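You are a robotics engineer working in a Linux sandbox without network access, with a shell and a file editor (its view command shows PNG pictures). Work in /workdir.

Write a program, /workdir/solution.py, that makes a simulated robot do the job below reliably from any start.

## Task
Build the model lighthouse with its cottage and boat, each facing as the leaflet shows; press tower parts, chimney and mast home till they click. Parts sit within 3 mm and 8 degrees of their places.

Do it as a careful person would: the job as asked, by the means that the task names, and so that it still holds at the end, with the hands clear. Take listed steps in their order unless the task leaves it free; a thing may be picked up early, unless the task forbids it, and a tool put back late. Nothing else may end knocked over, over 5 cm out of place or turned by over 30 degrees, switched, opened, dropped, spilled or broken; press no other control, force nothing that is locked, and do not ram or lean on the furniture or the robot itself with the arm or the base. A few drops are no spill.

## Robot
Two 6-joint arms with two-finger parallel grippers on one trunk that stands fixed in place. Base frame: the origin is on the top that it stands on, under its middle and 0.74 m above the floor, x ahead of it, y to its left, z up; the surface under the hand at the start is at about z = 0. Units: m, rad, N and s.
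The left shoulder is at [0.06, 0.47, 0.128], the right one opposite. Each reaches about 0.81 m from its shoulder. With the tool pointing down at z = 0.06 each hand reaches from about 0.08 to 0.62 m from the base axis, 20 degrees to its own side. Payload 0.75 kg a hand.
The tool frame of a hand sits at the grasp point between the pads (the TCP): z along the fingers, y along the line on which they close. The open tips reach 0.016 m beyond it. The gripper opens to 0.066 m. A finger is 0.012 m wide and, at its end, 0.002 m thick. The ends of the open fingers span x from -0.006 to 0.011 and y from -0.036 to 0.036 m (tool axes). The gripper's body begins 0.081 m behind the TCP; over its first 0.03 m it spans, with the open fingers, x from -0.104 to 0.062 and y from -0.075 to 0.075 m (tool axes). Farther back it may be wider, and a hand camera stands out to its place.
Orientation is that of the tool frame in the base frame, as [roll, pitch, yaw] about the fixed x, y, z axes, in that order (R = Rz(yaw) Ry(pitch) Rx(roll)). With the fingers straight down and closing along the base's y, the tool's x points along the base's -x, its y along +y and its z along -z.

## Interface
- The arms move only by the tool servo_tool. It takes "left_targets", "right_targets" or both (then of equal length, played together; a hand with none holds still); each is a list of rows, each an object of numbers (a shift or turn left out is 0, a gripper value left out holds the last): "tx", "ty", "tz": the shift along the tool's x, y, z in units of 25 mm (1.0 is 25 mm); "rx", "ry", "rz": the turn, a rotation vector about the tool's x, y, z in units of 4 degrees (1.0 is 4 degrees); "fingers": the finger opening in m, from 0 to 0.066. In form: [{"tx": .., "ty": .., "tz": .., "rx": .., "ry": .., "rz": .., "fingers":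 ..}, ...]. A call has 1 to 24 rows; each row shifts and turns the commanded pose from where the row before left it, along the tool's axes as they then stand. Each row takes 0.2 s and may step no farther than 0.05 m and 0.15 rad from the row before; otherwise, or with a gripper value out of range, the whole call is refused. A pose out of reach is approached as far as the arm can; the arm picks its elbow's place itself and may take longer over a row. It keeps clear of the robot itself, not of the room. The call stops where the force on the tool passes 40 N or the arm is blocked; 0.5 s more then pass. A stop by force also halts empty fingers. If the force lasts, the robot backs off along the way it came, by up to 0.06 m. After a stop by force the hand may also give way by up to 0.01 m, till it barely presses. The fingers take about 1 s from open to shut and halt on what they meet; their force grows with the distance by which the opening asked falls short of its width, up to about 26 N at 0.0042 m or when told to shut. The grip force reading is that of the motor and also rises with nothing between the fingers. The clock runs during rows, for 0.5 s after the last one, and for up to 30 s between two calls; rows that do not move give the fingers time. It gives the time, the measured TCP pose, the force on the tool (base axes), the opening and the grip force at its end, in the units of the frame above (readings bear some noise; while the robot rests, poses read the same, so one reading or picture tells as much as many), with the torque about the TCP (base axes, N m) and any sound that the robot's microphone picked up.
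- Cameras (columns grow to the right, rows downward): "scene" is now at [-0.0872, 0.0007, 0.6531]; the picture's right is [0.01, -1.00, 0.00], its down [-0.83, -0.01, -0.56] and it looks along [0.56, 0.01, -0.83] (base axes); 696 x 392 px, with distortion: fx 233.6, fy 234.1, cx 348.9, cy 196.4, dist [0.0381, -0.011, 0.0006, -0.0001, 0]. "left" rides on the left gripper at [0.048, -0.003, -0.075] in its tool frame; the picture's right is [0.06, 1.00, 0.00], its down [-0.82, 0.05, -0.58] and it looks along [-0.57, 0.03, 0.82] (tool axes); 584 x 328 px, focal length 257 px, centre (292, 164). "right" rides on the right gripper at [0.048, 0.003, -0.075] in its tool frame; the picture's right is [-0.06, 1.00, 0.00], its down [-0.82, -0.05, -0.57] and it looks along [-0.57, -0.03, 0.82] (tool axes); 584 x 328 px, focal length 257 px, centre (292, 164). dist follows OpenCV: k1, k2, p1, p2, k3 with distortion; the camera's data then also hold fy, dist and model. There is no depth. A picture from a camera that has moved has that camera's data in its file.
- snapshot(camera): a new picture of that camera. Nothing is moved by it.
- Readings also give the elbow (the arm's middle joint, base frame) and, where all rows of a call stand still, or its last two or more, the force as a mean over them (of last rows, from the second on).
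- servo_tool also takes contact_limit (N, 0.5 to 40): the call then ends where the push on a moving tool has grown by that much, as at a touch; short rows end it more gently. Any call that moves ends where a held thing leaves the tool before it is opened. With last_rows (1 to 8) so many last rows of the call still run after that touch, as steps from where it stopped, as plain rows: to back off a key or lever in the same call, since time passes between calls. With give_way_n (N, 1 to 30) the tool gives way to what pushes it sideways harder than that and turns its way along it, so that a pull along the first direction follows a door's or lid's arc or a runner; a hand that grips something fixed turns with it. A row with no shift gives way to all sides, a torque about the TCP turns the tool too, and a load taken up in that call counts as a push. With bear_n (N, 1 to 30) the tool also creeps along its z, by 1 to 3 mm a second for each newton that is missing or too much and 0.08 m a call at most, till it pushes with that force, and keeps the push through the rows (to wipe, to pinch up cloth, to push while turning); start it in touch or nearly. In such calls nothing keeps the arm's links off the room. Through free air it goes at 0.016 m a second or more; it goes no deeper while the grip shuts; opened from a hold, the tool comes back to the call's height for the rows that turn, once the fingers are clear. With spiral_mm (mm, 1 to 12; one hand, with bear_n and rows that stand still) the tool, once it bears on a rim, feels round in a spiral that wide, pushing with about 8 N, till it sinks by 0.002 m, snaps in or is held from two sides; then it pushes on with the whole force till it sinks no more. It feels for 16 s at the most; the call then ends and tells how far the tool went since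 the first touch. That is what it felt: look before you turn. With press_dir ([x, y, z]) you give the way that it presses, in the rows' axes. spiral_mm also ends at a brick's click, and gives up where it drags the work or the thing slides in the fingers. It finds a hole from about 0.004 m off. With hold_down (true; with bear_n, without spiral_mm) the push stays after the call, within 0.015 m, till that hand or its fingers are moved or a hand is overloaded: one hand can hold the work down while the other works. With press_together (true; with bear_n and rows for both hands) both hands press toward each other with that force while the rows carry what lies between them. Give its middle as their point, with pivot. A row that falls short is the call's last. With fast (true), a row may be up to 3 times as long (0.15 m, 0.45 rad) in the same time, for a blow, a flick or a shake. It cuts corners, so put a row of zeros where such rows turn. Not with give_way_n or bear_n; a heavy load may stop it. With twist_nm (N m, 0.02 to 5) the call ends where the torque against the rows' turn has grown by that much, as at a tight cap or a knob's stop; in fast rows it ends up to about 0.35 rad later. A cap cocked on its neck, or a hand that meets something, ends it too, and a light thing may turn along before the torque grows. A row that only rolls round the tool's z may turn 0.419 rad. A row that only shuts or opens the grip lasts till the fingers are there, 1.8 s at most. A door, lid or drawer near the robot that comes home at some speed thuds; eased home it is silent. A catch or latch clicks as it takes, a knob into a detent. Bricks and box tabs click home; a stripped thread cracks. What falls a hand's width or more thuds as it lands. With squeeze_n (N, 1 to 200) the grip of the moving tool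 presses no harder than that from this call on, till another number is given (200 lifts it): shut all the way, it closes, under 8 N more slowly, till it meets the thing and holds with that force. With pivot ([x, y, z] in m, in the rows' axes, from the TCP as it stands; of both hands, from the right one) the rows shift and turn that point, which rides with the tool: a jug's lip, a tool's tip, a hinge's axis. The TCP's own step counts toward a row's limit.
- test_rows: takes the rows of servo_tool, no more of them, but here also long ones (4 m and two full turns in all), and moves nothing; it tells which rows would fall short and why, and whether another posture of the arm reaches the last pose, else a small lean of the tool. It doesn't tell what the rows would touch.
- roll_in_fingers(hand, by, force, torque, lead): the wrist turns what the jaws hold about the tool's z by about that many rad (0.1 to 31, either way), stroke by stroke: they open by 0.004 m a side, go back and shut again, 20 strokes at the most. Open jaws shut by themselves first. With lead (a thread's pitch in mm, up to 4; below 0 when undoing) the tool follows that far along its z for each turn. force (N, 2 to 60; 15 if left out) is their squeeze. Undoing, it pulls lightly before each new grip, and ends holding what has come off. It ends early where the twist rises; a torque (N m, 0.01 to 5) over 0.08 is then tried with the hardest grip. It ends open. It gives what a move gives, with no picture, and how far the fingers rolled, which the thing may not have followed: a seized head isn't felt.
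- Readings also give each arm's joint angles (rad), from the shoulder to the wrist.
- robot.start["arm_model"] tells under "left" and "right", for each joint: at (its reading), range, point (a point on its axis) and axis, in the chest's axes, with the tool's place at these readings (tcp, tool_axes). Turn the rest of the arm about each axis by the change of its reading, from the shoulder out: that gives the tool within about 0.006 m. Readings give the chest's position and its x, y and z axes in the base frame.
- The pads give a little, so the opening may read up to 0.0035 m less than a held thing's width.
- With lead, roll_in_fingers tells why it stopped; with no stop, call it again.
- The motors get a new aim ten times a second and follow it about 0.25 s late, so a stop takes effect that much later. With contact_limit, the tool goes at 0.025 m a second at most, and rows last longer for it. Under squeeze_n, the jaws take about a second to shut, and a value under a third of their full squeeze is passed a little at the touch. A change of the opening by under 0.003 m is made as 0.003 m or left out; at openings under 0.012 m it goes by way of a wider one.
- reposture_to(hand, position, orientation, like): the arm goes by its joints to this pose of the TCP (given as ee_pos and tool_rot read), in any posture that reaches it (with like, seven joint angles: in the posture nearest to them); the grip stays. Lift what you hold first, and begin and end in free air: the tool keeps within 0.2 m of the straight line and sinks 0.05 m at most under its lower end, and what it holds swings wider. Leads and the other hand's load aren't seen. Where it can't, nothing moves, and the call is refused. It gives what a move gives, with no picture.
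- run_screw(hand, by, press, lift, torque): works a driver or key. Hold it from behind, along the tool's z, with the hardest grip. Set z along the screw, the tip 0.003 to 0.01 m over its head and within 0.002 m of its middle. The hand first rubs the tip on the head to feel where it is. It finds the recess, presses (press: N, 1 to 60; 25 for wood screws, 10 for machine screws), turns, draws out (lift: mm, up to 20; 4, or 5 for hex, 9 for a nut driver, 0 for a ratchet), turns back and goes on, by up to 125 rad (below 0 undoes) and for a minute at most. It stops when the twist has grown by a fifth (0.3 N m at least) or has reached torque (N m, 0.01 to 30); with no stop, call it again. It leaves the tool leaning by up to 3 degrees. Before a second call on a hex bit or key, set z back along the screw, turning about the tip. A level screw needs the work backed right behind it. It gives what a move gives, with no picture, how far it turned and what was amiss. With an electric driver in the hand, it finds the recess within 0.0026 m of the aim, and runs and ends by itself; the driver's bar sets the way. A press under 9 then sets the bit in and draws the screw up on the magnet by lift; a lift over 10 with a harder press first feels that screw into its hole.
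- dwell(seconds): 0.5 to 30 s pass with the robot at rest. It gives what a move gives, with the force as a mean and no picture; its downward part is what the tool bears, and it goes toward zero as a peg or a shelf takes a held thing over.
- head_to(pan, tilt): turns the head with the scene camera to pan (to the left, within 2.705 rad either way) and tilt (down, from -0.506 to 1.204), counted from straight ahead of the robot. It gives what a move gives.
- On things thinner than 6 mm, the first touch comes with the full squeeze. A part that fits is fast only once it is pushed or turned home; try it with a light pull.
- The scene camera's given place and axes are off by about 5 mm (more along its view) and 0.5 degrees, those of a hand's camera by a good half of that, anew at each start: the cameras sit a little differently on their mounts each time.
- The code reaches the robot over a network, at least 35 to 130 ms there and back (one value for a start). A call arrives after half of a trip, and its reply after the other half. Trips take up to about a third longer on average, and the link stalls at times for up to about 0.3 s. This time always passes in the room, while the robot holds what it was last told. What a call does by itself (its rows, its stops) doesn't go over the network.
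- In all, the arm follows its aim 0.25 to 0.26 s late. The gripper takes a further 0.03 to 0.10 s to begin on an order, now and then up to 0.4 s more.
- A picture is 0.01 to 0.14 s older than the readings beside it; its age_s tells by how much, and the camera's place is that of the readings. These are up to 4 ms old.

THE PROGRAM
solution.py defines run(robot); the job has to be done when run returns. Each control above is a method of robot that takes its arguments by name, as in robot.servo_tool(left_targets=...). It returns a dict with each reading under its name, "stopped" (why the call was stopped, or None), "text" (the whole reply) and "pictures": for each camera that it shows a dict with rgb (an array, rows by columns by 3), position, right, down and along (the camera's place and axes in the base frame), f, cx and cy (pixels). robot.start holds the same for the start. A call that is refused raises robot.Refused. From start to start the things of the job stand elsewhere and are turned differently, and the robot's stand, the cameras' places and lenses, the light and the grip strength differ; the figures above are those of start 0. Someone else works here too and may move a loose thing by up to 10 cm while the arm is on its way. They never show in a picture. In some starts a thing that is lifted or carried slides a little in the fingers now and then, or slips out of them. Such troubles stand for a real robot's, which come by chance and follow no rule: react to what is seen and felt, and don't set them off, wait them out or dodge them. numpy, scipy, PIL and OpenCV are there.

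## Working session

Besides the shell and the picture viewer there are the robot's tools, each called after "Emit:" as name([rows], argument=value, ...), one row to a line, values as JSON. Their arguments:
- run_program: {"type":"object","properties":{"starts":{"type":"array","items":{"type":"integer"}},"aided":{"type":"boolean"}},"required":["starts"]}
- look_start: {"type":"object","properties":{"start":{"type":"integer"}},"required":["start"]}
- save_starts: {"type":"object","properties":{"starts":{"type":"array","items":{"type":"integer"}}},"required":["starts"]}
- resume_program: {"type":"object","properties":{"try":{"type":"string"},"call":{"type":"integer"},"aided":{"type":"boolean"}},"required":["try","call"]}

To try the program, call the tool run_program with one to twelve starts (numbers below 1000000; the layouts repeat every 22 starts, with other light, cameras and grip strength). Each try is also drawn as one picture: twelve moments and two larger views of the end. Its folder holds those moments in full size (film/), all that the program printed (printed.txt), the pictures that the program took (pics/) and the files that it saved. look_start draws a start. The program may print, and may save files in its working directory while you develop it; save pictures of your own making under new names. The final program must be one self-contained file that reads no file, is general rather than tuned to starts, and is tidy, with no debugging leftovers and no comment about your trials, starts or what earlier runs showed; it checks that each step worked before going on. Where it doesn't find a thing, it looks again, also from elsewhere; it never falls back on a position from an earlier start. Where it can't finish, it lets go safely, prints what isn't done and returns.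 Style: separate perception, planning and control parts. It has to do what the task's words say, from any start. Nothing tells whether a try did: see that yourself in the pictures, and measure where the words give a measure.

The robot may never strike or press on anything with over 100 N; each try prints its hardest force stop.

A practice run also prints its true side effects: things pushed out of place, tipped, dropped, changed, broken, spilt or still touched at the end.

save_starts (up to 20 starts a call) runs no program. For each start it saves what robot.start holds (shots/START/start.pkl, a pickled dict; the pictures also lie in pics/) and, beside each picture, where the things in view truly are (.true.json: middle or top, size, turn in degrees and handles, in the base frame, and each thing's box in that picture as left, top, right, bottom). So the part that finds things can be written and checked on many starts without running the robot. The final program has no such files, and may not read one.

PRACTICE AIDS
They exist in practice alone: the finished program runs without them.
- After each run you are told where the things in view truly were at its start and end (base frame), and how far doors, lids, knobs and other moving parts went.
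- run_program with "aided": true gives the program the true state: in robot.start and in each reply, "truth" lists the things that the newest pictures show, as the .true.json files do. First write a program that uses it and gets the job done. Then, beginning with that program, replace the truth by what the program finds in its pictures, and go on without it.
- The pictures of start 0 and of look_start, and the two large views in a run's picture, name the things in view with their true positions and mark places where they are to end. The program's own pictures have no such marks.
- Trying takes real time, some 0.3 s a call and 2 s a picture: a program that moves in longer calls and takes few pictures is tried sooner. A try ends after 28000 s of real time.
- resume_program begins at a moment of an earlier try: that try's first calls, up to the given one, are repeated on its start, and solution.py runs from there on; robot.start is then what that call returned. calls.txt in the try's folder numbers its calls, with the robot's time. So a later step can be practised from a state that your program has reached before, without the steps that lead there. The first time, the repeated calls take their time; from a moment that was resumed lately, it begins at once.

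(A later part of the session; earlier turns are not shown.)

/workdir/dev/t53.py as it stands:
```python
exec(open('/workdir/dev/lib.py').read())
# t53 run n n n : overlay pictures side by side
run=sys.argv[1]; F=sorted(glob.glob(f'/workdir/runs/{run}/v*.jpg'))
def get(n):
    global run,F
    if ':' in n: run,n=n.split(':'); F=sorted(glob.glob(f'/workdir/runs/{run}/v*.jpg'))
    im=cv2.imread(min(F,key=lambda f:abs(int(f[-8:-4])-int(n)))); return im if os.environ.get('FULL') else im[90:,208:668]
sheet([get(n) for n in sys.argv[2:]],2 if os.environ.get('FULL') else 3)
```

```bash
cd /workdir && cat src/85_hands.py
```

```text
# ======================================================================================
# Control: picking, fitting and pressing
# ======================================================================================

SLIPS = ((3 * MM, 7 * DEG), (7 * MM, 18 * DEG))    # so far a piece may have slid and turned in the fingers
EMPTY = 0.0015    # fingers that shut to this opening hold nothing
TOUCH = 9         # the greatest force for trying a piece on its peg
TWISTS = np.array([0, 3, -3, 0]) * DEG    # for the tries with a piece whose turn is hard to see
ALOFT = 0.12      # from this height on, a small push from the side undoes the joints of the tower


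def untried(misses):
    """Where a peg most likely is, from where it is thought to be, after it has been missed.

    Each miss is a place and the direction, if any, in which the piece tipped there: away from the peg.
    """
    places = np.mgrid[-4:4.1:0.25, -4:4.1:0.25].reshape(2, -1).T * MM
    chances = np.exp(-0.5 * (norm(places) / (1.5 * MM)) ** 2)
    for place, tipped in misses:
        chances *= 1 - 0.7 * np.exp(-(norm(places - place) / (1.3 * MM)) ** 2)
        chances *= 1 - 0.6 * np.tanh((places - place) @ tipped / MM + 0.5)
    return places[chances.argmax()]


class Handler:
    """Carries out one move."""

    HARDEST = 30      # under more force the pads slide
    HOVER = 3 * MM    # from this height the fingers take their last look

    def __init__(self, scout, move):
        self.scout, self.world, self.move = scout, scout.world, move
        self.arm, self.thing = scout.arms[move.side], move.thing
        self.width = None     # the opening when the piece was gripped
        self.close = False    # the fingers are down among the things

    def holding(self):
        return self.thing.parent is self.arm.tool

    def opening(self):
        return self.world.openings[self.arm.side]

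    def joints(self, tool, shift=0):
        joints = self.arm.tool.joints_for(shifted(tool, shift))
        if not np.isfinite(joints).all():
            raise Trouble(f"the {self.arm.side} arm can't reach so far")
        return joints

    def glide(self, tool, start, end, steps):
        """Creeps along a line of shifts from a pose that may change as more becomes known."""
        self.close = True
        for shift in np.linspace(start, end, steps + 1)[1:]:
            self.arm.creep(self.joints(tool(), shift))

    def draw_back(self, fitting):
        arm = self.arm
        start = arm.tool.at(arm.aim)
        over, clear = approach(self.thing.kind, start, fitting)
        if np.isfinite([arm.tool.joints_for(shifted(start, shift)) for shift in (over, clear)]).all():
            self.glide(lambda: start, 0 * over, over, 4)
            arm.follow([self.joints(start, clear)], 0.012)
        else:
            arm.follow([arm.aim - (0, 0.08, 0, 0, 0, 0)], 0.008)
        self.close = False

    def watch(self, things, shifted_by):
        """Takes a look, making sure that the loose things around are still where they were."""
        shot = self.scout.look(self.arm, things, shifted_by)
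        for thing in self.scout.audit(shot):
            raise Trouble(f"the {thing.name} isn't where it was")
        return shot

    def watch_resting(self):
        thing = self.thing
        self.watch(self.scout.landmarks(thing.middle(), thing) + [thing], {thing: resting_doubt(thing.kind, thing.placed(), 4 * MM, 8 * DEG)})

    def slip_doubt(self, shift, angle):
        """The covariance of the piece if it has slid, mostly up or down, and turned between the fingertips."""
        tool, pose = self.arm.tool.placed(), self.thing.placed()
        across, ahead = tool[:3, 1], unit(np.cross(tool[:3, 1], UP))
        pivot = np.r_[apply(pose, self.move.hold.contact)[:2], apply(tool, PAD)[2]]
        carry = lever(pose[:3, 3] - pivot) @ np.kron(np.eye(2), np.c_[ahead, across, np.cross(ahead, across)])
        return carry @ spread(shift * np.array([0.4, 0.1, 1]), angle * np.array([0.25, 1, 0.25])) @ carry.T

    def watch_held(self, others=(), shifted_by=()):
        """Looks at how the fingers have the piece, and at other things."""
        thing = self.thing
        if abs(self.opening() - self.width) > 2.5 * MM:
            raise Trouble(f"the fingers no longer hold the {thing.name} properly")
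        self.world.loosen(thing, spread(0.15 * MM, 0.25 * DEG))
        shot = self.watch([thing, *others], {thing: self.slip_doubt(*SLIPS[0]), **dict(shifted_by)})
        if shot.qualities.get(thing.name, 1) < GOOD_FIT and (self.world.sight(shot, thing, self.slip_doubt(*SLIPS[1])) or 0) < thing.faintest:
            raise Trouble(f"the {thing.name} doesn't show where the fingers should have it")

    def grasp_pose(self):
        return self.thing.placed() @ self.move.hold.tool

    def grasp(self):
        arm, thing = self.scout.call(self.move.side), self.thing
        thing.pose = self.move.source if thing.parent is None else inverse(thing.parent.placed()) @ self.move.source
        over, clear = approach(thing.kind, self.grasp_pose(), False)
        arm.grip(opening_for(self.move.hold.width))
        arm.travel(self.joints(self.grasp_pose(), clear))
        for start, end, steps in ((clear, (clear + over) / 2, 2), ((clear + over) / 2, over, 3), (over, self.HOVER * UP, 4)):
            self.watch_resting()
            self.glide(self.grasp_pose, start, end, steps)
        self.watch_resting()
        self.close_in()

    def close_in(self):
        """Brings the open fingers the last bit to the piece, and shuts them."""
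        arm, thing, hold = self.arm, self.thing, self.move.hold
        for enough in np.array([1.2, 1.4, 1.8, 2.2, 2.8, 3.5, 5.5]) * MM:
            arm.creep(self.joints(self.grasp_pose()))
            if norm(arm.error()) < enough:
                break
        else:
            raise Trouble(f"the fingers don't get down to the {thing.name}")
        arm.grip(0)
        self.width, thing.examined = self.opening(), False
        if not max(hold.width - 0.004 if hold.exact else 0.005, EMPTY) < self.width < hold.width + 0.003:
            raise Trouble(f"the fingers don't get hold of the {thing.name}")
        self.take_hold()

    def lift(self):
        self.draw_back(self.thing.kind.rise > self.thing.kind.depth)
        self.watch_held()

    def take_hold(self):
        """Enters that the piece has been drawn between the pads and now rides with the tool."""
        world, thing, tool, hold = self.world, self.thing, self.arm.tool, self.move.hold
        centre, across, pose = tool.placed()[:3, 3], tool.placed()[:3, 1], thing.placed()
        noise = spread(0.5 * MM, (1.5 if hold.exact else 15) * DEG)
        noise[:3, :3] += np.outer(across, across) * (2 * MM) ** 2
        world.belief.attach(thing, tool, noise)
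        if hold.exact:
            row = np.r_[across, np.cross(pose[:3, :3] @ hold.contact, across)]
            middle = shifted(pose, across * ((centre - apply(pose, hold.contact)) @ across))
            world.belief.measure(thing, tool, middle, np.outer(row, row) / (0.3 * MM) ** 2)

    def let_go(self, fitting):
        """Opens the fingers, leaving the piece in its seat or on the ground."""
        arm, thing = self.arm, self.thing
        if fitting:
            self.world.reseat(thing, 0, spread(0.8 * MM, 1.5 * DEG))
        else:
            self.world.belief.attach(thing, None, spread(0.5 * MM, DEG))
        thing.suspect = fitting
        arm.grip(opening_for(self.move.hold.width, fitting))

    def back_off(self):
        """Gets clear after trouble. A piece that is no longer between the fingers is lost."""
        arm, thing = self.arm, self.thing
        arm.relax()
        if self.holding() and (thing.home or self.world.clicked(thing) or self.world.on_peg(thing)):
            self.let_go(True)
        elif self.holding():
            arm.grip(0)
            if self.opening() < EMPTY:
                self.world.belief.attach(thing, None, spread(MM, DEG))
                thing.lost, thing.suspect = True, self.move.final and norm(self.world.misfit(thing)[:2]) < 0.03
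        elif self.close:
            arm.grip(max(opening_for(self.move.hold.width), self.opening()))
        if self.close:
            self.draw_back(True)

    def lower(self, stroke, point, aim, done, most=TOUCH):
        """Lowers a point of the piece onto an aim, and on till done or till it stands firmly on something."""
        force = 0
        for _ in range(20):
            before = point()
            if done() or force > most:
                break
            if before[2] > aim[2] + 0.7 * MM and force <= 3:
                stroke.steer(0.5 * np.r_[aim[:2] - stroke.landing(before, aim[2]), 0])
            stroke.push(force, max(force - 3, 0))
            force = force + 3 if point()[2] > before[2] - 0.7 * MM else max(force - 3, 0)

    def set_down(self):
        """Puts the piece on the table or a tray."""
        arm, thing, target, hold = self.arm, self.thing, self.move.target, self.move.hold

        def tool():
            pose = target @ (inverse(thing.pose) if hold.exact else hold.tool)
            lowest = apply(pose @ thing.pose, thing.kind.mesh.hull)[:, 2].min()
            return shifted(pose, UP * (self.world.floor(target[None, :3, 3])[0] - lowest))

        over, clear = approach(thing.kind, tool(), False)
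        arm.travel(self.joints(tool(), clear))
        self.scout.look(arm, [thing] + self.scout.landmarks(target[:3, 3], thing), {thing: self.slip_doubt(*SLIPS[0])})
        self.glide(tool, clear, over, 4)
        self.glide(tool, over, 6 * MM * UP, 3)

        def point():
            return (arm.tool.placed() - tool())[:3, 3]

        self.lower(Stroke(arm), point, np.zeros(3), lambda: point()[2] < -8 * MM)
        arm.relax()
        self.let_go(False)
        self.draw_back(False)

    def surroundings(self):
        """The island, what the piece goes onto and the other fitted pieces around."""
        below = [self.world.things[kind.name] for kind in stack(self.thing.kind)[-2::-1]]
        return [self.world.things["island"], *below[:3], *[other for other in self.world.near(self.thing.middle(), 0.1) if other.home][:3]]

    def watch_fit(self):
        island = self.world.things["island"]
        self.watch_held(self.surroundings(), {island: resting_doubt(island.kind, island.placed(), 3 * MM, 1.5 * DEG)})

    def miss(self):
        return self.world.misfit(self.thing)[:3]

    def fit(self):
        """Takes the piece over its peg and tries it on, looking again after a few tries. A low piece is pressed in the same grip."""
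        thing, world, kind, misses, twist = self.thing, self.world, self.thing.kind, [], 0
        seat, aloft = inverse(world.seat(kind)) @ self.move.target, world.seat(kind)[2, 3] > ALOFT

        def tool():
            return world.seat(kind) @ frame(rotation=turn(2, twist)) @ seat @ inverse(thing.pose)

        over, clear = approach(kind, tool(), True)
        hover = UP * (kind.depth + 6) * MM
        self.arm.travel(self.joints(tool(), clear))
        self.watch_fit()
        self.glide(tool, clear, over, 4)
        for twist in TWISTS * kind.lathed:
            self.watch_fit()
            self.glide(tool, over, hover, int(norm(over - hover) / (4 * MM)) + 1)
            self.watch_fit()
            if self.try_on(misses):
                return self.leave() if aloft else self.push_home()
            self.arm.relax()
            if not level_from_above(tool()[2, :3], CARRYING_LEAN + 10 * DEG, ASKEW):
                break
            self.glide(tool, hover, over, 2)
        raise Trouble(f"the {thing.name} doesn't go onto its peg")

    def try_on(self, misses):
        """Lowers the piece a few times, each time where its peg most likely is. Tells whether it has gone on."""
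        world, thing, stroke, depth = self.world, self.thing, Stroke(self.arm), self.thing.kind.depth * MM

        def entered():
            return world.clicked(thing) or self.miss()[2] < depth - 3.3 * MM

        def astray():
            return abs(self.miss()[2] - depth) < MM and norm(self.miss()[:2] - untried(misses)) > 1.8 * MM

        for _ in range(3):
            self.lower(stroke, self.miss, np.r_[untried(misses), depth], lambda: entered() or astray())
            if world.clicked(thing):
                return True
            place = self.miss()[:2]
            self.watch_held()
            tilt = world.misfit(thing)[3:] * (1, 1, 0)
            if entered() and norm(tilt) < 8 * DEG:
                return True
            misses.append((place, unit(np.cross(tilt, UP))[:2] * (norm(tilt) > 4 * DEG)))
            stroke.steer(0.7 * np.r_[untried(misses) - self.miss()[:2], 0] * (not entered()))
            for effort in (1, 1, 2, 2, 3):
                if self.miss()[2] < depth + 2 * MM:
                    stroke.lift(effort)
            if norm(tilt) > 4 * DEG:
                break
        return False

    def leave(self):
        self.let_go(True)
        self.draw_back(True)

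    def push_home(self):
        self.press()
        self.arm.relax()
        self.leave()

    def press(self):
        """Pushes straight down, harder step by step till something clicks or slides. Gives the stroke."""
        world, stroke, start, clicks = self.world, Stroke(self.arm), self.miss(), self.world.clicks
        stroke.stay, last = self.arm.tool.joints + LAG_RESTING, start
        with suppress(Trouble):
            for force in range(3, (self.HARDEST if self.thing.kind.clicks else TOUCH) + 1, 3):
                for _ in range(4):
                    if world.clicked(self.thing) or world.clicks > clicks or self.arm.force() > 37:
                        return stroke
                    stroke.push(force, force + 1, (-1) ** force * (self.thing.kind.wobbly and force > 9))
                    now = self.miss()
                    sunk, aside, last = last[2] - now[2], (now - start) * (1, 1, 0), now
                    if now[2] < -4.5 * MM or (force > 15 and now[2] < -1.5 * MM and sunk > 1.2 * MM):
                        return stroke
                    stroke.steer(-sunk * UP - 0.7 * unit(aside) * max(norm(aside) - 0.3 * MM, 0))
                    if norm(aside) < 1.2 * MM and sunk < 1.5 * MM:
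                        break
        return stroke


class Presser(Handler):
    """Presses a piece that is on its peg home with the fingertips, which leave it free to find its way."""

    HARDEST, HOVER = 42, 10 * MM

    def close_in(self):
        self.arm.grip(self.move.hold.width)

    def miss(self):
        """How far the fingertips are beside the top of the piece, and how far over the height that it has when it is home."""
        contact = self.move.hold.contact
        top = np.r_[apply(self.thing.placed(), contact)[:2], apply(self.world.own_seat(self.thing), contact)[2]]
        return apply(self.arm.tool.placed() @ inverse(self.move.hold.tool), contact) - top

    def push_home(self):
        self.lower(Stroke(self.arm), self.miss, (self.world.misfit(self.thing)[2] + 2.5 * MM) * UP,
                   lambda: self.world.clicked(self.thing) or self.miss()[2] < -4.5 * MM, 3)
        self.press().lift(2)
        self.leave()
```

```bash
cd /workdir && cat src/60_room.py src/64_holds.py
```

```text
# ======================================================================================
# Planning: what is in the way
# ======================================================================================

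FAR = 0.04    # wider gaps aren't told apart
LEEWAY = np.array([0.1, 0.07, 0.1, 0.2, 0.08, 0.2])    # plans keep so far from the limits of the joints if they can

# Balls that fill the links of an arm: x, y, z and radius
UPPER_BALLS = np.array([(0, 0, z, 28) for z in (100, 140, 180, 220, 255)] + [(0, 0, 290, 48), (60, 0, 300, 56)]) * MM
FORE_BALLS = np.array([(0, 0, 55, 45), (0, 0, 105, 34), (0, 0, 150, 34), (0, 0, 200, 38), (0, 0, 250, 38), (0, 0, 300, 42)]) * MM
HAND_BALLS = np.array([(0, 0, -165, 40), (0, 0, -130, 40), (-82, 0, -115, 32), (-50, 0, -122, 30)] + [
    (x, y * side, z, radius) for x, y, z, radius in ((46, 9, -90, 20), (0, 22, -105, 32), (0, 57, -98, 26))
    for side in (1, -1)]) * MM
FINGER_BALLS = np.array([(2.5 + x * side, y, z, radius) for side in (1, -1) for x, y, z, radius in (
    (5, 1, 15, 1), (5, 2.3, 9, 2.5), (5.7, 5, 0, 4), (6, 5.5, -12, 6), (7, 8, -27, 9), (8, 11, -45, 12), (8, 14, -65, 16),
    (8, 11, -10, 3.5), (9.5, 15.5, -20, 4.5), (11, 19.5, -31, 5.5), (12.5, 23.5, -43, 6.5))]) * MM


def hand_balls(opening):
    finger = FINGER_BALLS + (0, opening / 2, 0, 0)
    return np.vstack([HAND_BALLS, finger, finger * (1, -1, 1, 1)])


@lru_cache
def piece_balls(kind):
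    points = kind.mesh.scatter(50)[0]
    return np.c_[points, np.full(len(points), 0.15 * kind.mesh.radius)]


def carried(pose, balls):
    centres = apply(pose, balls[:, :3])
    return np.concatenate([centres, np.broadcast_to(balls[:, 3:], centres.shape[:-1] + (1,))], -1)


def arm_balls(tool, joints, hand):
    """The balls of an arm at these joint readings; hand are those that ride with the tool."""
    return np.concatenate([carried(link, balls) for link, balls in zip(tool.links_at(joints), (UPPER_BALLS, FORE_BALLS, hand))], -2)


def arm_solids(tool):
    upper, fore, hand = tool.links_at(tool.joints)
    return [block(70, 90, 0, 335, pose=upper), block(84, 100, -45, 340, radius=40, pose=fore),
            block(170, 150, -170, -70, (-20, 0), 40, hand), block(40, 100, -70, 18, pose=hand)]


class Room:
    """Everything that one arm has to keep clear of."""

    def __init__(self, world, without=(), arm=None):
        self.ground, self.groups = world.ground, []
        for thing in world.present():
            if thing not in without:
                self.add([(thing.placed() @ pose, half, radius) for pose, half, radius in thing.kind.solids])
        for shoulder in SHOULDER.values():
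            self.add([drum(110, 0, 90, shoulder[:2] / MM)])
        self.add([block(400, 500, 0, 900, (-180, 0))])
        if arm is not None:
            self.add(arm_solids(world.tools[arm]))

    def add(self, solids):
        middles = np.array([pose[:3, 3] for pose, _, _ in solids])
        extents = np.array([np.abs(pose[:3, :3]) @ half for pose, half, _ in solids])
        self.groups.append(((middles - extents).min(0), (middles + extents).max(0),
                            [(inverse(pose), half, radius) for pose, half, radius in solids]))

    def gaps(self, balls):
        """How far each ball is from the nearest obstacle."""
        points, radii = balls[..., :3].reshape(-1, 3), balls[..., 3].ravel()
        distances = np.minimum(self.ground.distance(points), FAR + radii)
        lows, highs = points.T - distances, points.T + distances
        for low, high, solids in self.groups:
            near = np.flatnonzero(((highs > low[:, None]) & (lows < high[:, None])).all(0))
            for to_solid, half, radius in solids if len(near) else ():
                outside = np.abs(apply(to_solid, points[near])) - half
                beside = norm(np.maximum(outside[:, :2] + radius, 0)) - radius
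                distances[near] = np.minimum(distances[near], np.hypot(np.maximum(beside, 0), np.maximum(outside[:, 2], 0)))
        return (distances - radii).reshape(balls.shape[:-1])


def riding_balls(world, side):
    """The balls of a hand as it is now, and of what it holds."""
    held = [carried(thing.pose, piece_balls(thing.kind)) for thing in world.held(side)]
    return np.vstack([hand_balls(world.openings[side]), *held])


def shortfall(value, wanted, span):
    return (np.maximum(wanted - value, 0) / span) ** 2


def strain(joints):
    """How awkward a posture is; infinite where it is beyond the limits."""
    cost = (shortfall(joints[..., 2], 0.95, 0.3) + shortfall(joints[..., 4], 0.65, 0.25) + shortfall(-joints[..., 4], -1.7, 0.3)
            + 0.15 * joints[..., 3] ** 2 + 0.05 * joints[..., 5] ** 2
            + shortfall(np.minimum(joints - LOWEST, HIGHEST - joints), LEEWAY, LEEWAY / 5).sum(-1))
    return np.where(within_range(joints), cost, np.inf)


# ======================================================================================
# Planning: paths
# ======================================================================================

TRAVEL = np.array([0.5, 0.5, 0.4, 0.2, 0.2, 0.1])    # about so far the hand moves with each radian of a joint


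def between(start, end, step=0.012):
    return np.linspace(start, end, int(np.abs(end - start) @ TRAVEL / step) + 2)


def plan_path(world, side, goal, margin=0.02):
    """Joint angles to go through to reach the goal. The margin is kept except close to both ends."""
    tool, room, hand = world.tools[side], Room(world, world.held(side), OTHER[side]), riding_balls(world, side)
    ends = arm_balls(tool, np.array([tool.joints, goal]), hand)
    end_gaps = room.gaps(ends)

    def free(path):
        balls = arm_balls(tool, path, hand)
        needed = (end_gaps[:, None] + 0.25 * norm(balls[..., :3] - ends[:, None, :, :3])).min(0)
        return (room.gaps(balls) > np.minimum(needed, margin) - 2 * MM).all(1)

    if free(between(tool.joints, goal)).all():
        return [goal]
    random = np.random.default_rng(0)
    for scatter in (0.5, 1, 2):
        nodes = tool.joints + np.clip(random.uniform(-0.3, 1.3, (150, 1)), 0, 1) * (goal - tool.joints)
        nodes += scatter * random.random((150, 1)) * random.normal((0, -0.6, 0.2, 0, 0, 0), (0.25, 0.4, 0.5, 0.3, 0.4, 0.2), (150, 6))
        nodes = np.vstack([tool.joints, goal, nodes[within_range(nodes) & free(nodes)][:70]])
        lengths, checked = norm((nodes[:, None] - nodes) * TRAVEL) + 0.03, set()
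        for _ in range(400):
            total, next_node = dijkstra(lengths, indices=1, return_predecessors=True)
            if np.isinf(total[0]):
                break
            route = [0]
            while route[-1] != 1:
                route.append(next_node[route[-1]])
            for a, b in zip(route, route[1:]):
                if (a, b) not in checked and not free(between(nodes[a], nodes[b])).all():
                    lengths[a, b] = lengths[b, a] = np.inf
                    break
                checked.add((a, b))
            else:
                return list(nodes[route[1:]])
    if margin > 0.008:
        return plan_path(world, side, goal, margin / 2)
    raise Trouble(f"there is no free path for the {side} arm")


# ======================================================================================
# Planning: viewpoints
# ======================================================================================

CLEAR_RAY = np.array([-0.42, 0, 0.907])    # in the tool frame: along it the hand's camera looks out between open fingertips


def plan_view(world, sides, target, distance, merit, margin=0.025):
    """The arm and the joint angles for a look at a target; merit rates lines of sight. None if there is no way."""
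    azimuths, leans = np.meshgrid(np.arange(0, 360, 15) * DEG, np.arange(-40, 56, 7.5) * DEG)
    rotations = np.tile(leaning(azimuths.ravel(), leans.ravel()), (3, 1, 1))
    scales = np.repeat([1, 1.25, 1.6], azimuths.size)
    sights = rotations @ CLEAR_RAY
    eyes = target - sights * (distance * scales)[:, None]
    best = (np.inf, None)
    for side in sides:
        tool, room = world.tools[side], Room(world, world.held(side), OTHER[side] if world.held(OTHER[side]) else None)
        joints = tool.joints_for(frame(eyes - rotations @ world.mounts[side][:3, 3], rotations))
        cost = 0.3 * strain(joints) + 2 * (scales - 1) - merit(sights) + 0.5 * norm((joints - tool.joints) * TRAVEL)
        fit = np.flatnonzero(np.isfinite(cost))
        if len(fit):
            clear = room.gaps(arm_balls(tool, joints[fit], riding_balls(world, side))).min(1) > margin
            line = np.linspace(eyes[fit], target - sights[fit] * 0.06, 16, axis=1)
            hidden = room.gaps(np.pad(line, ((0, 0), (0, 0), (0, 1)), constant_values=0.008)).min(1) < 0
            cost = np.where(clear, cost[fit] + 3 * hidden, np.inf)
            if cost.min() < best[0]:
                best = (cost.min(), (side, joints[fit[cost.argmin()]]))
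    return best[1]
# ======================================================================================
# Planning: grasps and regrasps
# ======================================================================================

STIFFNESS = np.array([50, 370, 330, 40, 145, 40])   # of the joints, in N m / rad
PAD = np.array([2.5, 0, 16]) * MM                   # the middle of the fingers' ends in the tool frame
TIP_CORNERS = PAD + np.array([(-6, 0, 0), (6, 0, 0)]) * MM
CARRYING_LEAN, PRESSING_LEAN = 62 * DEG, 92 * DEG   # so far the fingers may lean from straight down
BLIND_LEAN = -25 * DEG                              # at this lean the camera looks along a held piece and misses its tilt
ASKEW = 32 * DEG                                    # so far the fingers may tilt with a piece that stands crooked
REGRASP, GRAZE = 4, 20                              # the costs of one more move, and of nearly touching something


@dataclass(eq=False)
class Hold:
    """A way to grip a piece."""
    tool: np.ndarray        # in the piece's frame
    contact: np.ndarray     # likewise, midway between the pads
    width: float
    exact: bool             # the piece stays as it is when the fingers close
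    cost: float


def level_from_above(upward, lean=CARRYING_LEAN, roll=8 * DEG):
    """Whether a tool points down enough and closes about level; upward is the vertical in the tool's frame."""
    return (upward[..., 2] < -np.cos(lean)) & (np.abs(upward[..., 1]) < np.sin(roll))


def standing(pose):
    return abs(pose[2, 2]) > np.cos(ASKEW)


def hold_at(contact, rotation, bite, resting):
    """The tool's pose with a contact so far behind the fingertips, raised to keep them off the ground in all resting poses."""
    tool = frame(contact - rotation @ (PAD - UP * bite), rotation)
    for rest in resting:
        if level_from_above(rest[2, :3] @ rotation):
            tool = shifted(tool, rest[2, :3] * max(2.2 * MM - apply(rest @ tool, TIP_CORNERS)[:, 2].min(), 0))
    return tool


def edge_hold(azimuth, width, low, lean):
    """A hold on an upright edge or peg that runs through the pads from near their lower corners."""
    rotation = leaning(azimuth, lean)
    tool = frame(low - rotation @ (PAD + (TIP_CORNERS[1] - PAD) * np.sin(lean)), rotation)
    return Hold(shifted(tool, UP * (low[2] - apply(tool, TIP_CORNERS)[:, 2].min())), low + 5 * MM * UP, width, True, 4)


@lru_cache
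def exact_holds(kind):
    resting = [pose for rest in rests(kind) for pose in (spun(kind, rest) if abs(rest[2, 2]) < 0.97 else [rest])]
    holds = [Hold(hold_at(np.array(contact) * MM, rotation, bite * MM, resting), np.array(contact) * MM, width * MM, True, 0)
             for azimuth, width, contact, bite in kind.grips for rotation in leaning(azimuth * DEG, np.arange(-180, 180, 5) * DEG)]
    return holds + [edge_hold(azimuth * DEG, width * MM, np.array(low) * MM, lean * DEG)
                    for azimuth, width, low in kind.edge_grips for lean in np.arange(-60, 61, 2.5)]


@lru_cache
def top_holds(kind):
    """Ways to press a piece with the lower corners of the fingertips on its top, in line with its axis."""
    width, contact = kind.top[0] * MM, UP * kind.top[1] * MM
    return [Hold(frame(contact - rotation @ TIP_CORNERS[int(lean > 0)], rotation), contact, width, True, 0)
            for azimuth, *_ in kind.grips for lean in np.r_[-60:-9:5, 10:61:5] for rotation in [leaning(azimuth * DEG, lean * DEG)]]


def pinches(kind, pose):
    """Rough holds from all round, in the middle and at the near end, good enough to shift a piece on the ground."""
    pose, middle = spun(kind, pose)[0], np.array(kind.grips[0][2]) * MM
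    rest, hull = shifted(pose, -UP * apply(pose, kind.mesh.hull)[:, 2].min()), kind.mesh.hull - middle
    holds = []
    for azimuth in np.arange(0, 360, 360 if kind.round and abs(pose[2, 2]) > 0.97 else 10) * DEG:
        ahead, across = turn(2, azimuth).T[:2] @ pose[:3, :3]
        width, near = 2 * np.abs(hull @ across).max(), (hull @ ahead).min() + 0.015
        for shift in ([0, near] if near < -0.005 else [0]) if width < WIDE_OPEN - 0.006 else []:
            contact = middle + shift * ahead
            holds += [Hold(hold_at(contact, rotation, 3 * MM, [rest]), contact, width, False, 1.5 - 60 * shift)
                      for rotation in pose[:3, :3].T @ leaning(azimuth, np.array([0, 20, 35, 42, 47, 50, 53, 56]) * DEG)]
    return holds


def opening_for(width, fitting=False):
    return min(width + (np.clip(0.4 * width, 0.005, 0.009) if fitting else 0.016), WIDE_OPEN)


def approach(kind, tool, fitting):
    """The shifts from a tool's pose at a piece to the station just over it, and to the one clear of it."""
    back = -tool[..., :3, 2]
    sideways = back[..., 2:] < np.cos(CARRYING_LEAN + 0.5 * DEG)
    over = np.where(sideways, 0.03 * back, UP * ((kind.rise + 14) if fitting else 20) * MM)
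    return over, over + np.where(sideways | fitting, 0.04 * back, 0.025 * back + 0.03 * UP)


def yielding(side, joints, force):
    """How far the joints give under a force that the fingertips exert."""
    matrix = jacobian(side, joints)
    torque = np.cross(forward(side, joints)[..., :3, :3] @ (PAD / 2), force)
    return ((matrix[..., :3, :] * force[:, None]).sum(-2) + (matrix[..., 3:, :] * torque[..., None]).sum(-2)) / STIFFNESS


def spun(kind, pose):
    """The poses of a piece that differ from this one only by its symmetry, as far as they suit a level grip."""
    if not kind.round:
        return pose @ frame(rotation=turn(2, np.arange(kind.fold) * 2 * np.pi / kind.fold))
    angles = np.arange(0, 360, 10) * DEG if standing(pose) else np.arctan2(pose[2, 1], pose[2, 0]) + np.array([0, np.pi])
    poses = pose @ frame(rotation=turn(2, angles))
    if kind.reversible and pose[2, 2] < np.cos(ASKEW):
        return np.r_[poses, poses @ frame(2 * kind.mesh.middle, turn(1, np.pi))]
    return poses


@dataclass
class Move:
    """One arm takes a piece from where it is and puts it elsewhere."""
    thing: Thing
    side: str
    hold: Hold
    source: np.ndarray      # the poses of the piece; a round one is turned about its axis to suit the hold
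    target: np.ndarray
    final: bool             # the target is its seat


class Station:
    """A place where a piece is picked up or put down, fitted or only pressed, with the cost for each arm and hold."""

    def __init__(self, world, thing, holds, pose, fitting=False, pressing=False):
        self.world, self.thing, self.holds, self.checked = world, thing, holds, False
        self.fitting, self.pressing = fitting, pressing
        self.poses = spun(thing.kind, pose)
        held, exact = np.array([hold.tool for hold in holds]), np.array([hold.exact for hold in holds])
        as_it_lies = (self.poses[:, 2, :3] @ spun(thing.kind, thing.placed())[0, 2, :3] > 0.99) & (not fitting)
        level = level_from_above(self.poses[:, 2, :3] @ held[:, :3, :3], PRESSING_LEAN if pressing else CARRYING_LEAN,
                                 ASKEW if standing(pose) else 8 * DEG)
        self.hold, self.spin = np.nonzero(level & (exact[:, None] | as_it_lies))
        self.tools = self.poses[self.spin] @ held[self.hold]
        self.shifts = [0 * UP, *approach(thing.kind, self.tools, fitting)]
        self.joints = {side: np.array([world.tools[side].joints_for(shifted(self.tools, shift)) for shift in self.shifts])
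                       for side in SIDES}
        self.costs = {side: self.posture_costs(side) + np.array([hold.cost for hold in holds])[self.hold] for side in SIDES}

    def posture_costs(self, side):
        joints = self.joints[side]
        lean = np.arctan2(-self.tools[:, 2, 0], -self.tools[:, 2, 2])
        cost = strain(joints).max(0) + np.where(np.ptp(joints, axis=0).max(1) < 0.9, 0, np.inf)
        if self.pressing:
            cost += (lean / (50 * DEG)) ** 2 + 2 * (lean > CARRYING_LEAN)
        else:
            cost += ((lean - 22 * DEG) / ((30 if self.fitting else 50) * DEG)) ** 2
            cost += 5 * self.fitting * np.exp(-((lean - BLIND_LEAN) / (15 * DEG)) ** 2)
        if (self.fitting or self.pressing) and self.thing.kind.clicks:
            cost += (norm(yielding(side, joints[0], -20 * UP)) / 0.045) ** 2
        return np.where(np.isfinite(cost), cost, np.inf)

    def check(self):
        """Adds the cost of coming close to other things. The balls are a little too large; brushing a thing is the last resort."""
        room, widths = Room(self.world, without=[self.thing]), np.array([hold.width for hold in self.holds])[self.hold].round(3)
        for side in SIDES:
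            for width in np.unique(widths[np.isfinite(self.costs[side])]):
                some = np.flatnonzero(np.isfinite(self.costs[side]) & (widths == width))
                joints = self.joints[side][:, some]
                hand = np.vstack([hand_balls(opening_for(width, self.fitting)), hand_balls(width)[len(HAND_BALLS):]])
                balls = arm_balls(self.world.tools[side], np.r_[joints, [joints[1:].mean(0)]], hand)
                gaps, radii = room.gaps(balls).min(0), balls[0, ..., 3]
                wanted = 3 * MM + 0.35 * radii
                lifted = carried(shifted(self.poses[self.spin[some]], self.shifts[2][some]), piece_balls(self.thing.kind))
                load = FAR if self.pressing else room.gaps(lifted).min(1)
                cost = shortfall(gaps, wanted, wanted).sum(1) + GRAZE * (gaps.min(1) < 0) + shortfall(load, 0.015, 0.015)
                least = (gaps + 0.12 * radii).min(1)
                self.costs[side][some] += np.where((least > -2 * MM) & (load > 0), cost + 2 * GRAZE * (least < 0), np.inf)
        self.checked = True

    def table(self):
        """The least cost for each arm and hold."""
        table = np.full((2, len(self.holds)), np.inf)
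        for row, side in zip(table, SIDES):
            np.minimum.at(row, self.hold, self.costs[side])
        return table.ravel()

    def pose_for(self, side, hold):
        return self.poses[self.spin[np.where(self.hold == hold, self.costs[side], np.inf).argmin()]]


def free_spots(world, thing, shared=False, count=12):
    """Level places, spread over the reach of either arm or of both, where a piece can be put with room around it."""
    places, radius = ground_grid(0.005 if shared else 0.01), thing.kind.mesh.radius
    reaches = np.sort([norm((places - SHOULDER[side])[:, :2]) for side in SIDES], 0)
    places = places[world.ground.firm(places, radius + 0.04) & (reaches[0] > 0.33) & (places[:, 0] > 0.22)
                    & (np.abs(places[:, 1]) < 0.5) & (reaches[1] < 0.73 if shared else reaches[0] < 0.66)]
    places[:, 2] = world.floor(places)
    room = Room(world, without=[thing])
    ring = np.c_[turn(2, np.arange(12) * 30 * DEG)[:, 0] * (radius + (0.003 if shared else 0.008)), np.full(12, MM)]
    even = room.gaps(carried(frame(places + 0.008 * UP), np.r_[ring, ring * (0.5, 0.5, 1, 1)])).min(1) > 0.006
    even &= np.ptp(world.floor((places[:, None] + ring[:, :3]).reshape(-1, 3)).reshape(len(places), -1), axis=1) == 0
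    places = places[even & (shared | (places[:, 2] < SEA_TOP * MM / 2))]
    space = room.gaps(carried(frame(places + 0.03 * UP), ring * (1.5, 1.5, 1, 0))).mean(1)
    spots, apart = [], np.full(len(places), 0.15)
    while len(spots) < count and len(places) and apart.max() > 0.015:
        spots.append(places[(apart * space ** 2).argmax()])
        apart = np.minimum(apart, norm(places - spots[-1]))
    return spots


def spare_stations(world, thing, holds, resting, suitable=lambda spot: True):
    spots = free_spots(world, thing) + free_spots(world, thing, True, 16)
    return [Station(world, thing, holds, shifted(pose, spot)) for spot in filter(suitable, spots)
            for rest in resting for pose in orientations(thing.kind, rest, 30)]


def first_move(source, ways, goals, penalties=0):
    """The cost and the first move of the cheapest chain from the source, maybe by way of other stations, to one of the goals."""
    stations = [source, *ways, *goals]
    tables = np.array([station.table() for station in stations]) + penalties
    while True:
        to_go = np.where(np.arange(len(stations)) > len(ways), 0, np.inf)
        for _ in range(4):
            to_go = np.minimum(to_go, REGRASP + (tables + (tables + to_go[:, None]).min(0)).min(1))
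        if np.isinf(to_go[0]):
            return np.inf, None
        holds, chain, onward = [], [0], (tables + to_go[:, None]).min(0)
        while to_go[chain[-1]]:
            holds.append((tables[chain[-1]] + onward).argmin())
            chain.append((tables[:, holds[-1]] + to_go).argmin())
        unchecked = [index for index in chain if not stations[index].checked]
        if not unchecked:
            side, hold = divmod(holds[0], len(source.holds))
            side, target = SIDES[side], stations[chain[1]]
            return to_go[0], Move(source.thing, side, source.holds[hold], source.pose_for(side, hold),
                                  target.pose_for(side, hold), target.fitting)
        for index in unchecked:
            stations[index].check()
            tables[index] = stations[index].table() + penalties


def shunned(holds, failed):
    """Extra costs for the holds that are like those of moves that have failed."""
    axes = np.array([hold.tool[:3, 2] for hold in holds])
    costs = np.zeros((len(SIDES), len(holds)))
    for move in failed:
        costs[SIDES.index(move.side)] += 1.5 * (axes @ move.hold.tool[:3, 2] > 0.99)
    return costs.ravel()


def stable_rests(kind):
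    """The resting poses in which a piece can be left; the beacon stands upright only in its holder."""
    return rests(kind)[1:2] if kind.stand == "holder" else [
        rest for rest in rests(kind) if (np.abs(np.abs(rest[2, :3]).max() - 1) < 0.01 and not (kind.lathed and rest[2, 2] < -0.9))]


def move_to_seat(world, thing, failed):
    """The cost of bringing a piece to its seat, and the next move: straight there, or to another place if no one hold does well.

    A piece whose facing matters but isn't clear is first stood up in the open, so that it can be seen.
    """
    kind, pose, holds = thing.kind, thing.placed(), exact_holds(thing.kind)

    def goals():
        if kind.facings > 1 and not (thing.faced and thing.upright()) and not world.on_peg(thing):
            return spare_stations(world, thing, holds, rests(kind)[:1], lambda spot: norm(spot - thing.middle()) > 0.06)
        return [Station(world, thing, holds, world.seat(kind), True)]

    cost, move = first_move(Station(world, thing, holds, pose), [], goals(), shunned(holds, failed))
    if cost < 2 * REGRASP + 3 or world.on_peg(thing):
        return cost, move
    holds, resting = holds + pinches(kind, pose), stable_rests(kind)
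    ways = spare_stations(world, thing, holds, resting[:1] if thing.upright() else resting)
    return first_move(Station(world, thing, holds, pose), ways, goals(), shunned(holds, failed))


def move_aside(world, thing, places, distance):
    """A move that takes a piece so far away from some places, or None."""
    holds = exact_holds(thing.kind)
    goals = spare_stations(world, thing, holds, [nearest_rest(thing.kind, thing.placed())], lambda spot: norm(spot - places).min() > distance)
    return first_move(Station(world, thing, holds, thing.placed()), [], goals)[1]


def plan_move(world, thing, failed=()):
    """The next move for a piece, or one that takes a loose piece out of its way."""
    (cost, move), ends = move_to_seat(world, thing, failed), np.array([thing.middle(), world.seat(thing.kind)[:3, 3]])
    for other in dict.fromkeys(world.near(ends[0], 0.18) + world.near(ends[1], 0.1)):
        if cost > GRAZE + 2 * REGRASP and other is not thing and other.kind.on and other.parent is None:
            other.lost = True
            helps = move_to_seat(world, thing, failed)[0] + 0.75 * GRAZE < cost
            other.lost = False
            aside = move_aside(world, other, ends, 0.2) if helps else None
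            if aside is not None:
                return aside
    if move is None:
        raise Trouble(f"no arm can bring the {thing.name} to its place")
    return move


def plan_press(world, thing, holds, failed=()):
    """The best of these holds on a piece that is on its peg, or None."""
    station = Station(world, thing, holds, thing.placed(), pressing=True)
    station.check()
    costs = station.table() + shunned(holds, failed)
    if costs.min() > 3 * GRAZE:
        return None
    side, hold = divmod(costs.argmin(), len(holds))
    pose = station.pose_for(SIDES[side], hold)
    return Move(thing, SIDES[side], holds[hold], pose, pose, True)


def plan_onward(world, move, seat):
    """The rest of a move, with the piece just as the fingers now have it: to its seat if wanted and possible, else to the ground.

    A piece that has turned too far in the fingers is put down tilted; it turns back as it lands.
    """
    thing, side, kind = move.thing, move.side, move.thing.kind
    hold, best_rest = Hold(inverse(thing.pose), move.hold.contact, move.hold.width, True, 0), stable_rests(kind)[:1]

    def on_ground(resting, *tilts):
        turns = Rotation.from_rotvec(np.outer(tilts, hold.tool[:3, 1]), degrees=True)
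        return spare_stations(world, thing, [hold], [lying(kind, down) for rest in resting for down in turns.apply(-rest[2, :3])])

    for way in [None] * seat + [(best_rest, 0), (best_rest, 15, -15), (best_rest, 28, -28), (rests(kind), 0),
                                ([thing.placed()], 0, 30, -30)]:
        stations = [Station(world, thing, [hold], world.seat(kind), True)] if way is None else on_ground(*way)
        for station in stations:
            station.check()
        best = min(stations, key=lambda station: station.costs[side].min(initial=np.inf), default=None)
        if best and np.isfinite(best.costs[side].min(initial=np.inf)):
            return Move(thing, side, hold, move.source, best.pose_for(side, 0), best.fitting)
    raise Trouble(f"there is no place to put the {thing.name} down")
```

```bash
cd /workdir && grep -n "narrow white ring" runs/042_start68/log.txt | head -8; awk '/== .* pick narrow white ring/{f=1} f' runs/042_start68/log.txt | head -90 | cut -c1-170
```

```text
370:== 372 pick narrow white ring right exact w36 lean 20 at [ 0.624 -0.43   0.027] q [ 0.07  0.6   1.42  0.    0.73 -0.16]
396:TROUBLE 399 the fingers no longer hold the narrow white ring properly
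400:== 401 set_down narrow white ring right exact w36 lean 20 at [ 0.631 -0.35   0.025] q [ 0.23  0.66  1.31 -0.06  0.78  0.04]
414:== 415 set_down narrow white ring right exact w36 lean 20 at [ 0.631 -0.35   0.025] q [ 0.23  0.66  1.31 -0.06  0.78  0.04]
428:== 429 set_down narrow white ring right exact w36 lean 20 at [ 0.631 -0.35   0.025] q [ 0.23  0.66  1.31 -0.06  0.78  0.04]
441:== 442 set_down narrow white ring right exact w36 lean 20 at [ 0.631 -0.35   0.025] q [ 0.23  0.66  1.31 -0.06  0.78  0.04]
455:== 456 set_down narrow white ring right exact w36 lean 20 at [ 0.631 -0.35   0.025] q [ 0.23  0.66  1.31 -0.06  0.78  0.04]
469:== 470 set_down narrow white ring right exact w36 lean 20 at [ 0.631 -0.35   0.025] q [ 0.23  0.66  1.31 -0.06  0.78  0.04]
== 372 pick narrow white ring right exact w36 lean 20 at [ 0.624 -0.43   0.027] q [ 0.07  0.6   1.42  0.    0.73 -0.16]
    373 grip e[-1.5 0.6 1.4] lag -4 -32 -3 4 -3 0 F 12 10 5 op 51.8 
    375 travel e[-1.4 0.0 -2.2] lag -1 -7 -7 3 -4 2 F -6 0 1 op 51.8 
  look 376 r st 1.00 beaco 0.83 nwr 0.69 
    377 creep e[0.1 -0.6 2.9] lag 0 -3 -1 3 -10 0 F 2 -0 5 op 51.8 
    378 creep e[1.7 -1.0 0.5] lag 1 -9 6 0 -11 4 F 2 0 3 op 51.8 
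  look 379 r beaco 0.74 nwr 0.75 
    380 creep e[0.6 -1.5 -1.0] lag 3 -9 0 0 -5 1 F 1 -1 3 op 51.8 
    381 creep e[0.8 -1.4 0.2] lag 4 -6 -3 0 1 -1 F 1 0 4 op 51.8 
    382 creep e[-0.1 -1.1 0.1] lag 5 -6 -4 0 0 0 F 1 -0 3 op 51.8 
  look 383 r st 0.94 beaco 0.70 nwr 0.77 
    384 creep e[-0.3 -0.5 -0.3] lag 5 -8 0 1 -6 0 F 0 -0 4 op 51.8 
    385 creep e[0.9 -0.3 0.1] lag 6 -12 7 0 -12 2 F 0 0 5 op 51.8 
    386 creep e[0.0 1.1 -0.2] lag 4 -11 6 1 -10 0 F 1 0 5 op 51.8 
    387 creep e[-1.2 1.1 -0.1] lag 1 -5 0 4 -7 -3 F 1 -0 4 op 51.8 
  look 388 r nwr 0.74 
    389 creep e[-0.7 0.8 -1.6] lag 0 -6 -5 7 -1 -6 F -0 1 3 op 51.8 
    390 creep e[-0.7 0.8 -1.6] lag 0 -7 -8 9 1 -8 F -3 -0 3 op 51.8 
    391 creep e[-0.7 0.8 -1.6] lag -2 -7 -11 9 4 -7 F -2 0 2 op 51.8 
    392 creep e[-0.6 1.9 -1.7] lag -3 -8 -13 3 7 -2 F -6 -0 2 op 51.8 
    393 creep e[-0.9 1.2 -1.7] lag -3 -8 -16 0 9 2 F -12 -0 1 op 51.8 
    394 grip e[-0.6 0.8 -1.8] lag -3 -13 -7 3 -2 -3 F -13 -1 1 op 35.5 
    395 creep e[-2.5 0.2 -6.4] lag -2 -34 -9 1 -5 0 F 11 1 -5 op 35.5 
    396 creep e[-1.1 0.2 -4.1] lag -2 -36 -11 0 -1 3 F 9 1 -5 op 35.4 
    397 creep e[-0.3 0.2 -3.5] lag -2 -40 -10 -2 0 7 F 2 0 -7 op 35.4 
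    398 creep e[-0.4 -1.7 -0.3] lag 0 -38 -10 1 -3 1 F 4 1 -7 op 35.4 
TROUBLE 399 the fingers no longer hold the narrow white ring properly
== 399 back off
    400 cmd e[-0.0 -0.2 -0.1] lag 0 -19 -6 0 0 -2 F 8 0 0 op 32.5 
    401 grip e[-0.0 -0.2 -0.1] lag 0 -19 -6 0 0 -2 F 8 -0 1 op 32.5 
== 401 set_down narrow white ring right exact w36 lean 20 at [ 0.631 -0.35   0.025] q [ 0.23  0.66  1.31 -0.06  0.78  0.04]
    403 travel e[-1.1 1.7 0.9] lag -3 -10 -2 0 -8 -3 F 2 1 4 op 32.5 
  look 404 r nwr 0.18! st 0.93 beaco 0.00! 
    405 creep e[1.4 0.2 3.3] lag -1 -11 9 0 -16 -2 F 1 1 4 op 32.5 
    406 creep e[-0.9 -0.1 0.8] lag -2 -4 -1 3 -10 -7 F 1 1 4 op 32.5 
    407 creep e[3.9 0.3 10.8] lag 0 9 3 0 -1 4 F -7 -1 11 op 32.6 
TROUBLE 408 something is in the way of the right hand
== 408 back off
    409 cmd e[0.6 -0.3 0.4] lag 1 -20 -2 -1 -2 0 F 8 2 3 op 32.9 
    410 grip e[0.6 -0.3 0.4] lag 0 -20 -1 0 -2 -3 F 7 2 1 op 32.9 
    411 creep e[-0.8 -0.6 -4.9] lag 1 -30 -7 -1 1 -4 F 3 -0 -5 op 33.0 
    412 creep e[-2.1 -1.0 -8.3] lag 2 -36 -15 0 5 0 F 4 0 -8 op 32.8 
    413 creep e[-2.7 -1.0 -4.4] lag 2 -38 -12 -1 -7 2 F 2 1 -6 op 32.8 
    414 creep e[-1.5 -1.0 -1.5] lag 3 -32 -23 -2 2 6 F 4 0 -7 op 32.8 
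== 415 set_down narrow white ring right exact w36 lean 20 at [ 0.631 -0.35   0.025] q [ 0.23  0.66  1.31 -0.06  0.78  0.04]
    417 travel e[0.1 1.9 -0.9] lag 1 -8 -15 3 0 -1 F -8 -2 0 op 32.8 
  look 418 r nwr 0.13! st 0.86 beaco 0.00! 
    419 creep e[1.9 2.0 4.2] lag 0 -1 -14 3 7 -1 F 2 1 4 op 32.8 
    420 creep e[3.7 2.7 10.2] lag 0 6 -2 0 4 1 F -4 -2 8 op 32.8 
    421 creep e[5.3 0.3 7.2] lag 1 4 8 3 6 0 F -2 -0 10 op 33.0 
TROUBLE 422 something is in the way of the right hand
== 422 back off
    423 cmd e[0.2 0.0 0.9] lag 0 -19 -3 0 -2 -1 F 1 -1 -1 op 32.9 
    424 grip e[0.5 0.1 0.9] lag 0 -20 -1 0 -3 -1 F 8 2 1 op 32.9 
    425 creep e[-0.5 0.1 -4.2] lag 0 -30 -5 -1 1 -1 F 1 0 -4 op 32.9 
    426 creep e[-1.5 -0.2 -7.6] lag 0 -38 -8 0 1 -3 F 3 1 -7 op 32.9 
    427 creep e[-2.6 -0.8 -5.5] lag 0 -38 -14 1 -1 -4 F 2 0 -7 op 32.9 
    428 creep e[-0.0 -0.1 0.6] lag 0 -36 -10 2 -2 -5 F 12 3 -2 op 32.9 
== 429 set_down narrow white ring right exact w36 lean 20 at [ 0.631 -0.35   0.025] q [ 0.23  0.66  1.31 -0.06  0.78  0.04]
    431 travel e[0.0 0.2 -2.4] lag 2 -12 0 3 -6 -7 F 3 1 3 op 32.9 
  look 432 r nwr 0.10! st 0.85 beaco 0.00! 
    433 creep e[0.7 1.1 1.7] lag 0 -8 0 4 -5 -6 F 1 0 4 op 32.9 
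    434 creep e[3.2 1.3 9.7] lag 0 3 5 5 -1 -3 F 3 0 9 op 32.9 
TROUBLE 435 something is in the way of the right hand
== 435 back off
    436 cmd e[1.1 -0.6 0.4] lag 1 -18 -7 1 6 0 F 12 4 2 op 33.0 
    437 grip e[1.1 -0.6 0.4] lag 1 -18 -7 1 6 0 F 13 3 2 op 33.0 
    438 creep e[-0.5 -0.3 -4.6] lag 0 -30 -10 2 8 -3 F 3 1 -5 op 33.0 
    439 creep e[-2.0 -0.6 -7.5] lag 0 -40 -8 3 0 -5 F 2 2 -6 op 33.0 
    440 creep e[-0.7 0.6 -2.0] lag 0 -39 -6 0 -2 -1 F 6 3 -5 op 33.0 
    441 creep e[-1.1 0.2 -2.6] lag 0 -41 -8 -2 -2 0 F 4 0 -7 op 33.0 
== 442 set_down narrow white ring right exact w36 lean 20 at [ 0.631 -0.35   0.025] q [ 0.23  0.66  1.31 -0.06  0.78  0.04]
    444 travel e[0.2 1.1 -0.0] lag 2 -8 -12 -7 -4 12 F -13 -3 -1 op 33.0 
  look 445 r nwr 0.12! st 0.94 beaco 0.00! 
    446 creep e[2.6 -0.9 0.8] lag 2 -13 0 1 -8 -4 F -7 -2 1 op 33.0 
    447 creep e[2.4 -0.4 2.1] lag 3 -10 3 0 -7 -4 F 1 -0 4 op 33.0 
    448 creep e[3.5 -0.2 7.1] lag 3 0 4 3 0 -8 F 3 -0 8 op 33.0 
TROUBLE 449 something is in the way of the right hand
== 449 back off
    450 cmd e[-0.2 0.1 1.0] lag 0 -18 -4 0 -3 0 F 3 1 -0 op 33.0 
    451 grip e[0.2 0.2 1.2] lag 0 -18 -4 0 -2 0 F 4 1 2 op 33.0 
    452 creep e[-1.4 -0.4 -4.6] lag 0 -28 -10 -1 1 4 F -4 -1 -4 op 33.0 
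    453 creep e[-1.8 -0.9 -8.3] lag 0 -38 -13 0 1 -1 F 3 1 -7 op 33.0 
    454 creep e[-0.9 -1.2 -4.0] lag 1 -43 -4 1 -11 -2 F 3 1 -7 op 33.0 
    455 creep e[0.1 -0.9 -1.3] lag 2 -42 -5 2 -8 -3 F 3 0 -7 op 33.0 
== 456 set_down narrow white ring right exact w36 lean 20 at [ 0.631 -0.35   0.025] q [ 0.23  0.66  1.31 -0.06  0.78  0.04]
    458 travel e[0.4 -1.6 0.5] lag 3 -4 -17 -3 0 2 F -10 -3 0 op 33.0 
  look 459 r nwr 0.17! st 0.88 beaco 0.00! 
    460 creep e[1.9 -0.5 1.9] lag 1 -6 -8 3 -3 -4 F -5 -1 2 op 33.0 
    461 creep e[4.6 0.7 7.5] lag 2 -1 0 1 3 -2 F 2 0 7 op 33.0 
```

```bash
cd /workdir/dev && export OMP_NUM_THREADS=1 OPENBLAS_NUM_THREADS=1 && FULL=1 python3 t53.py 042_start68 376 388 404 418
```

```text
(no output)
```

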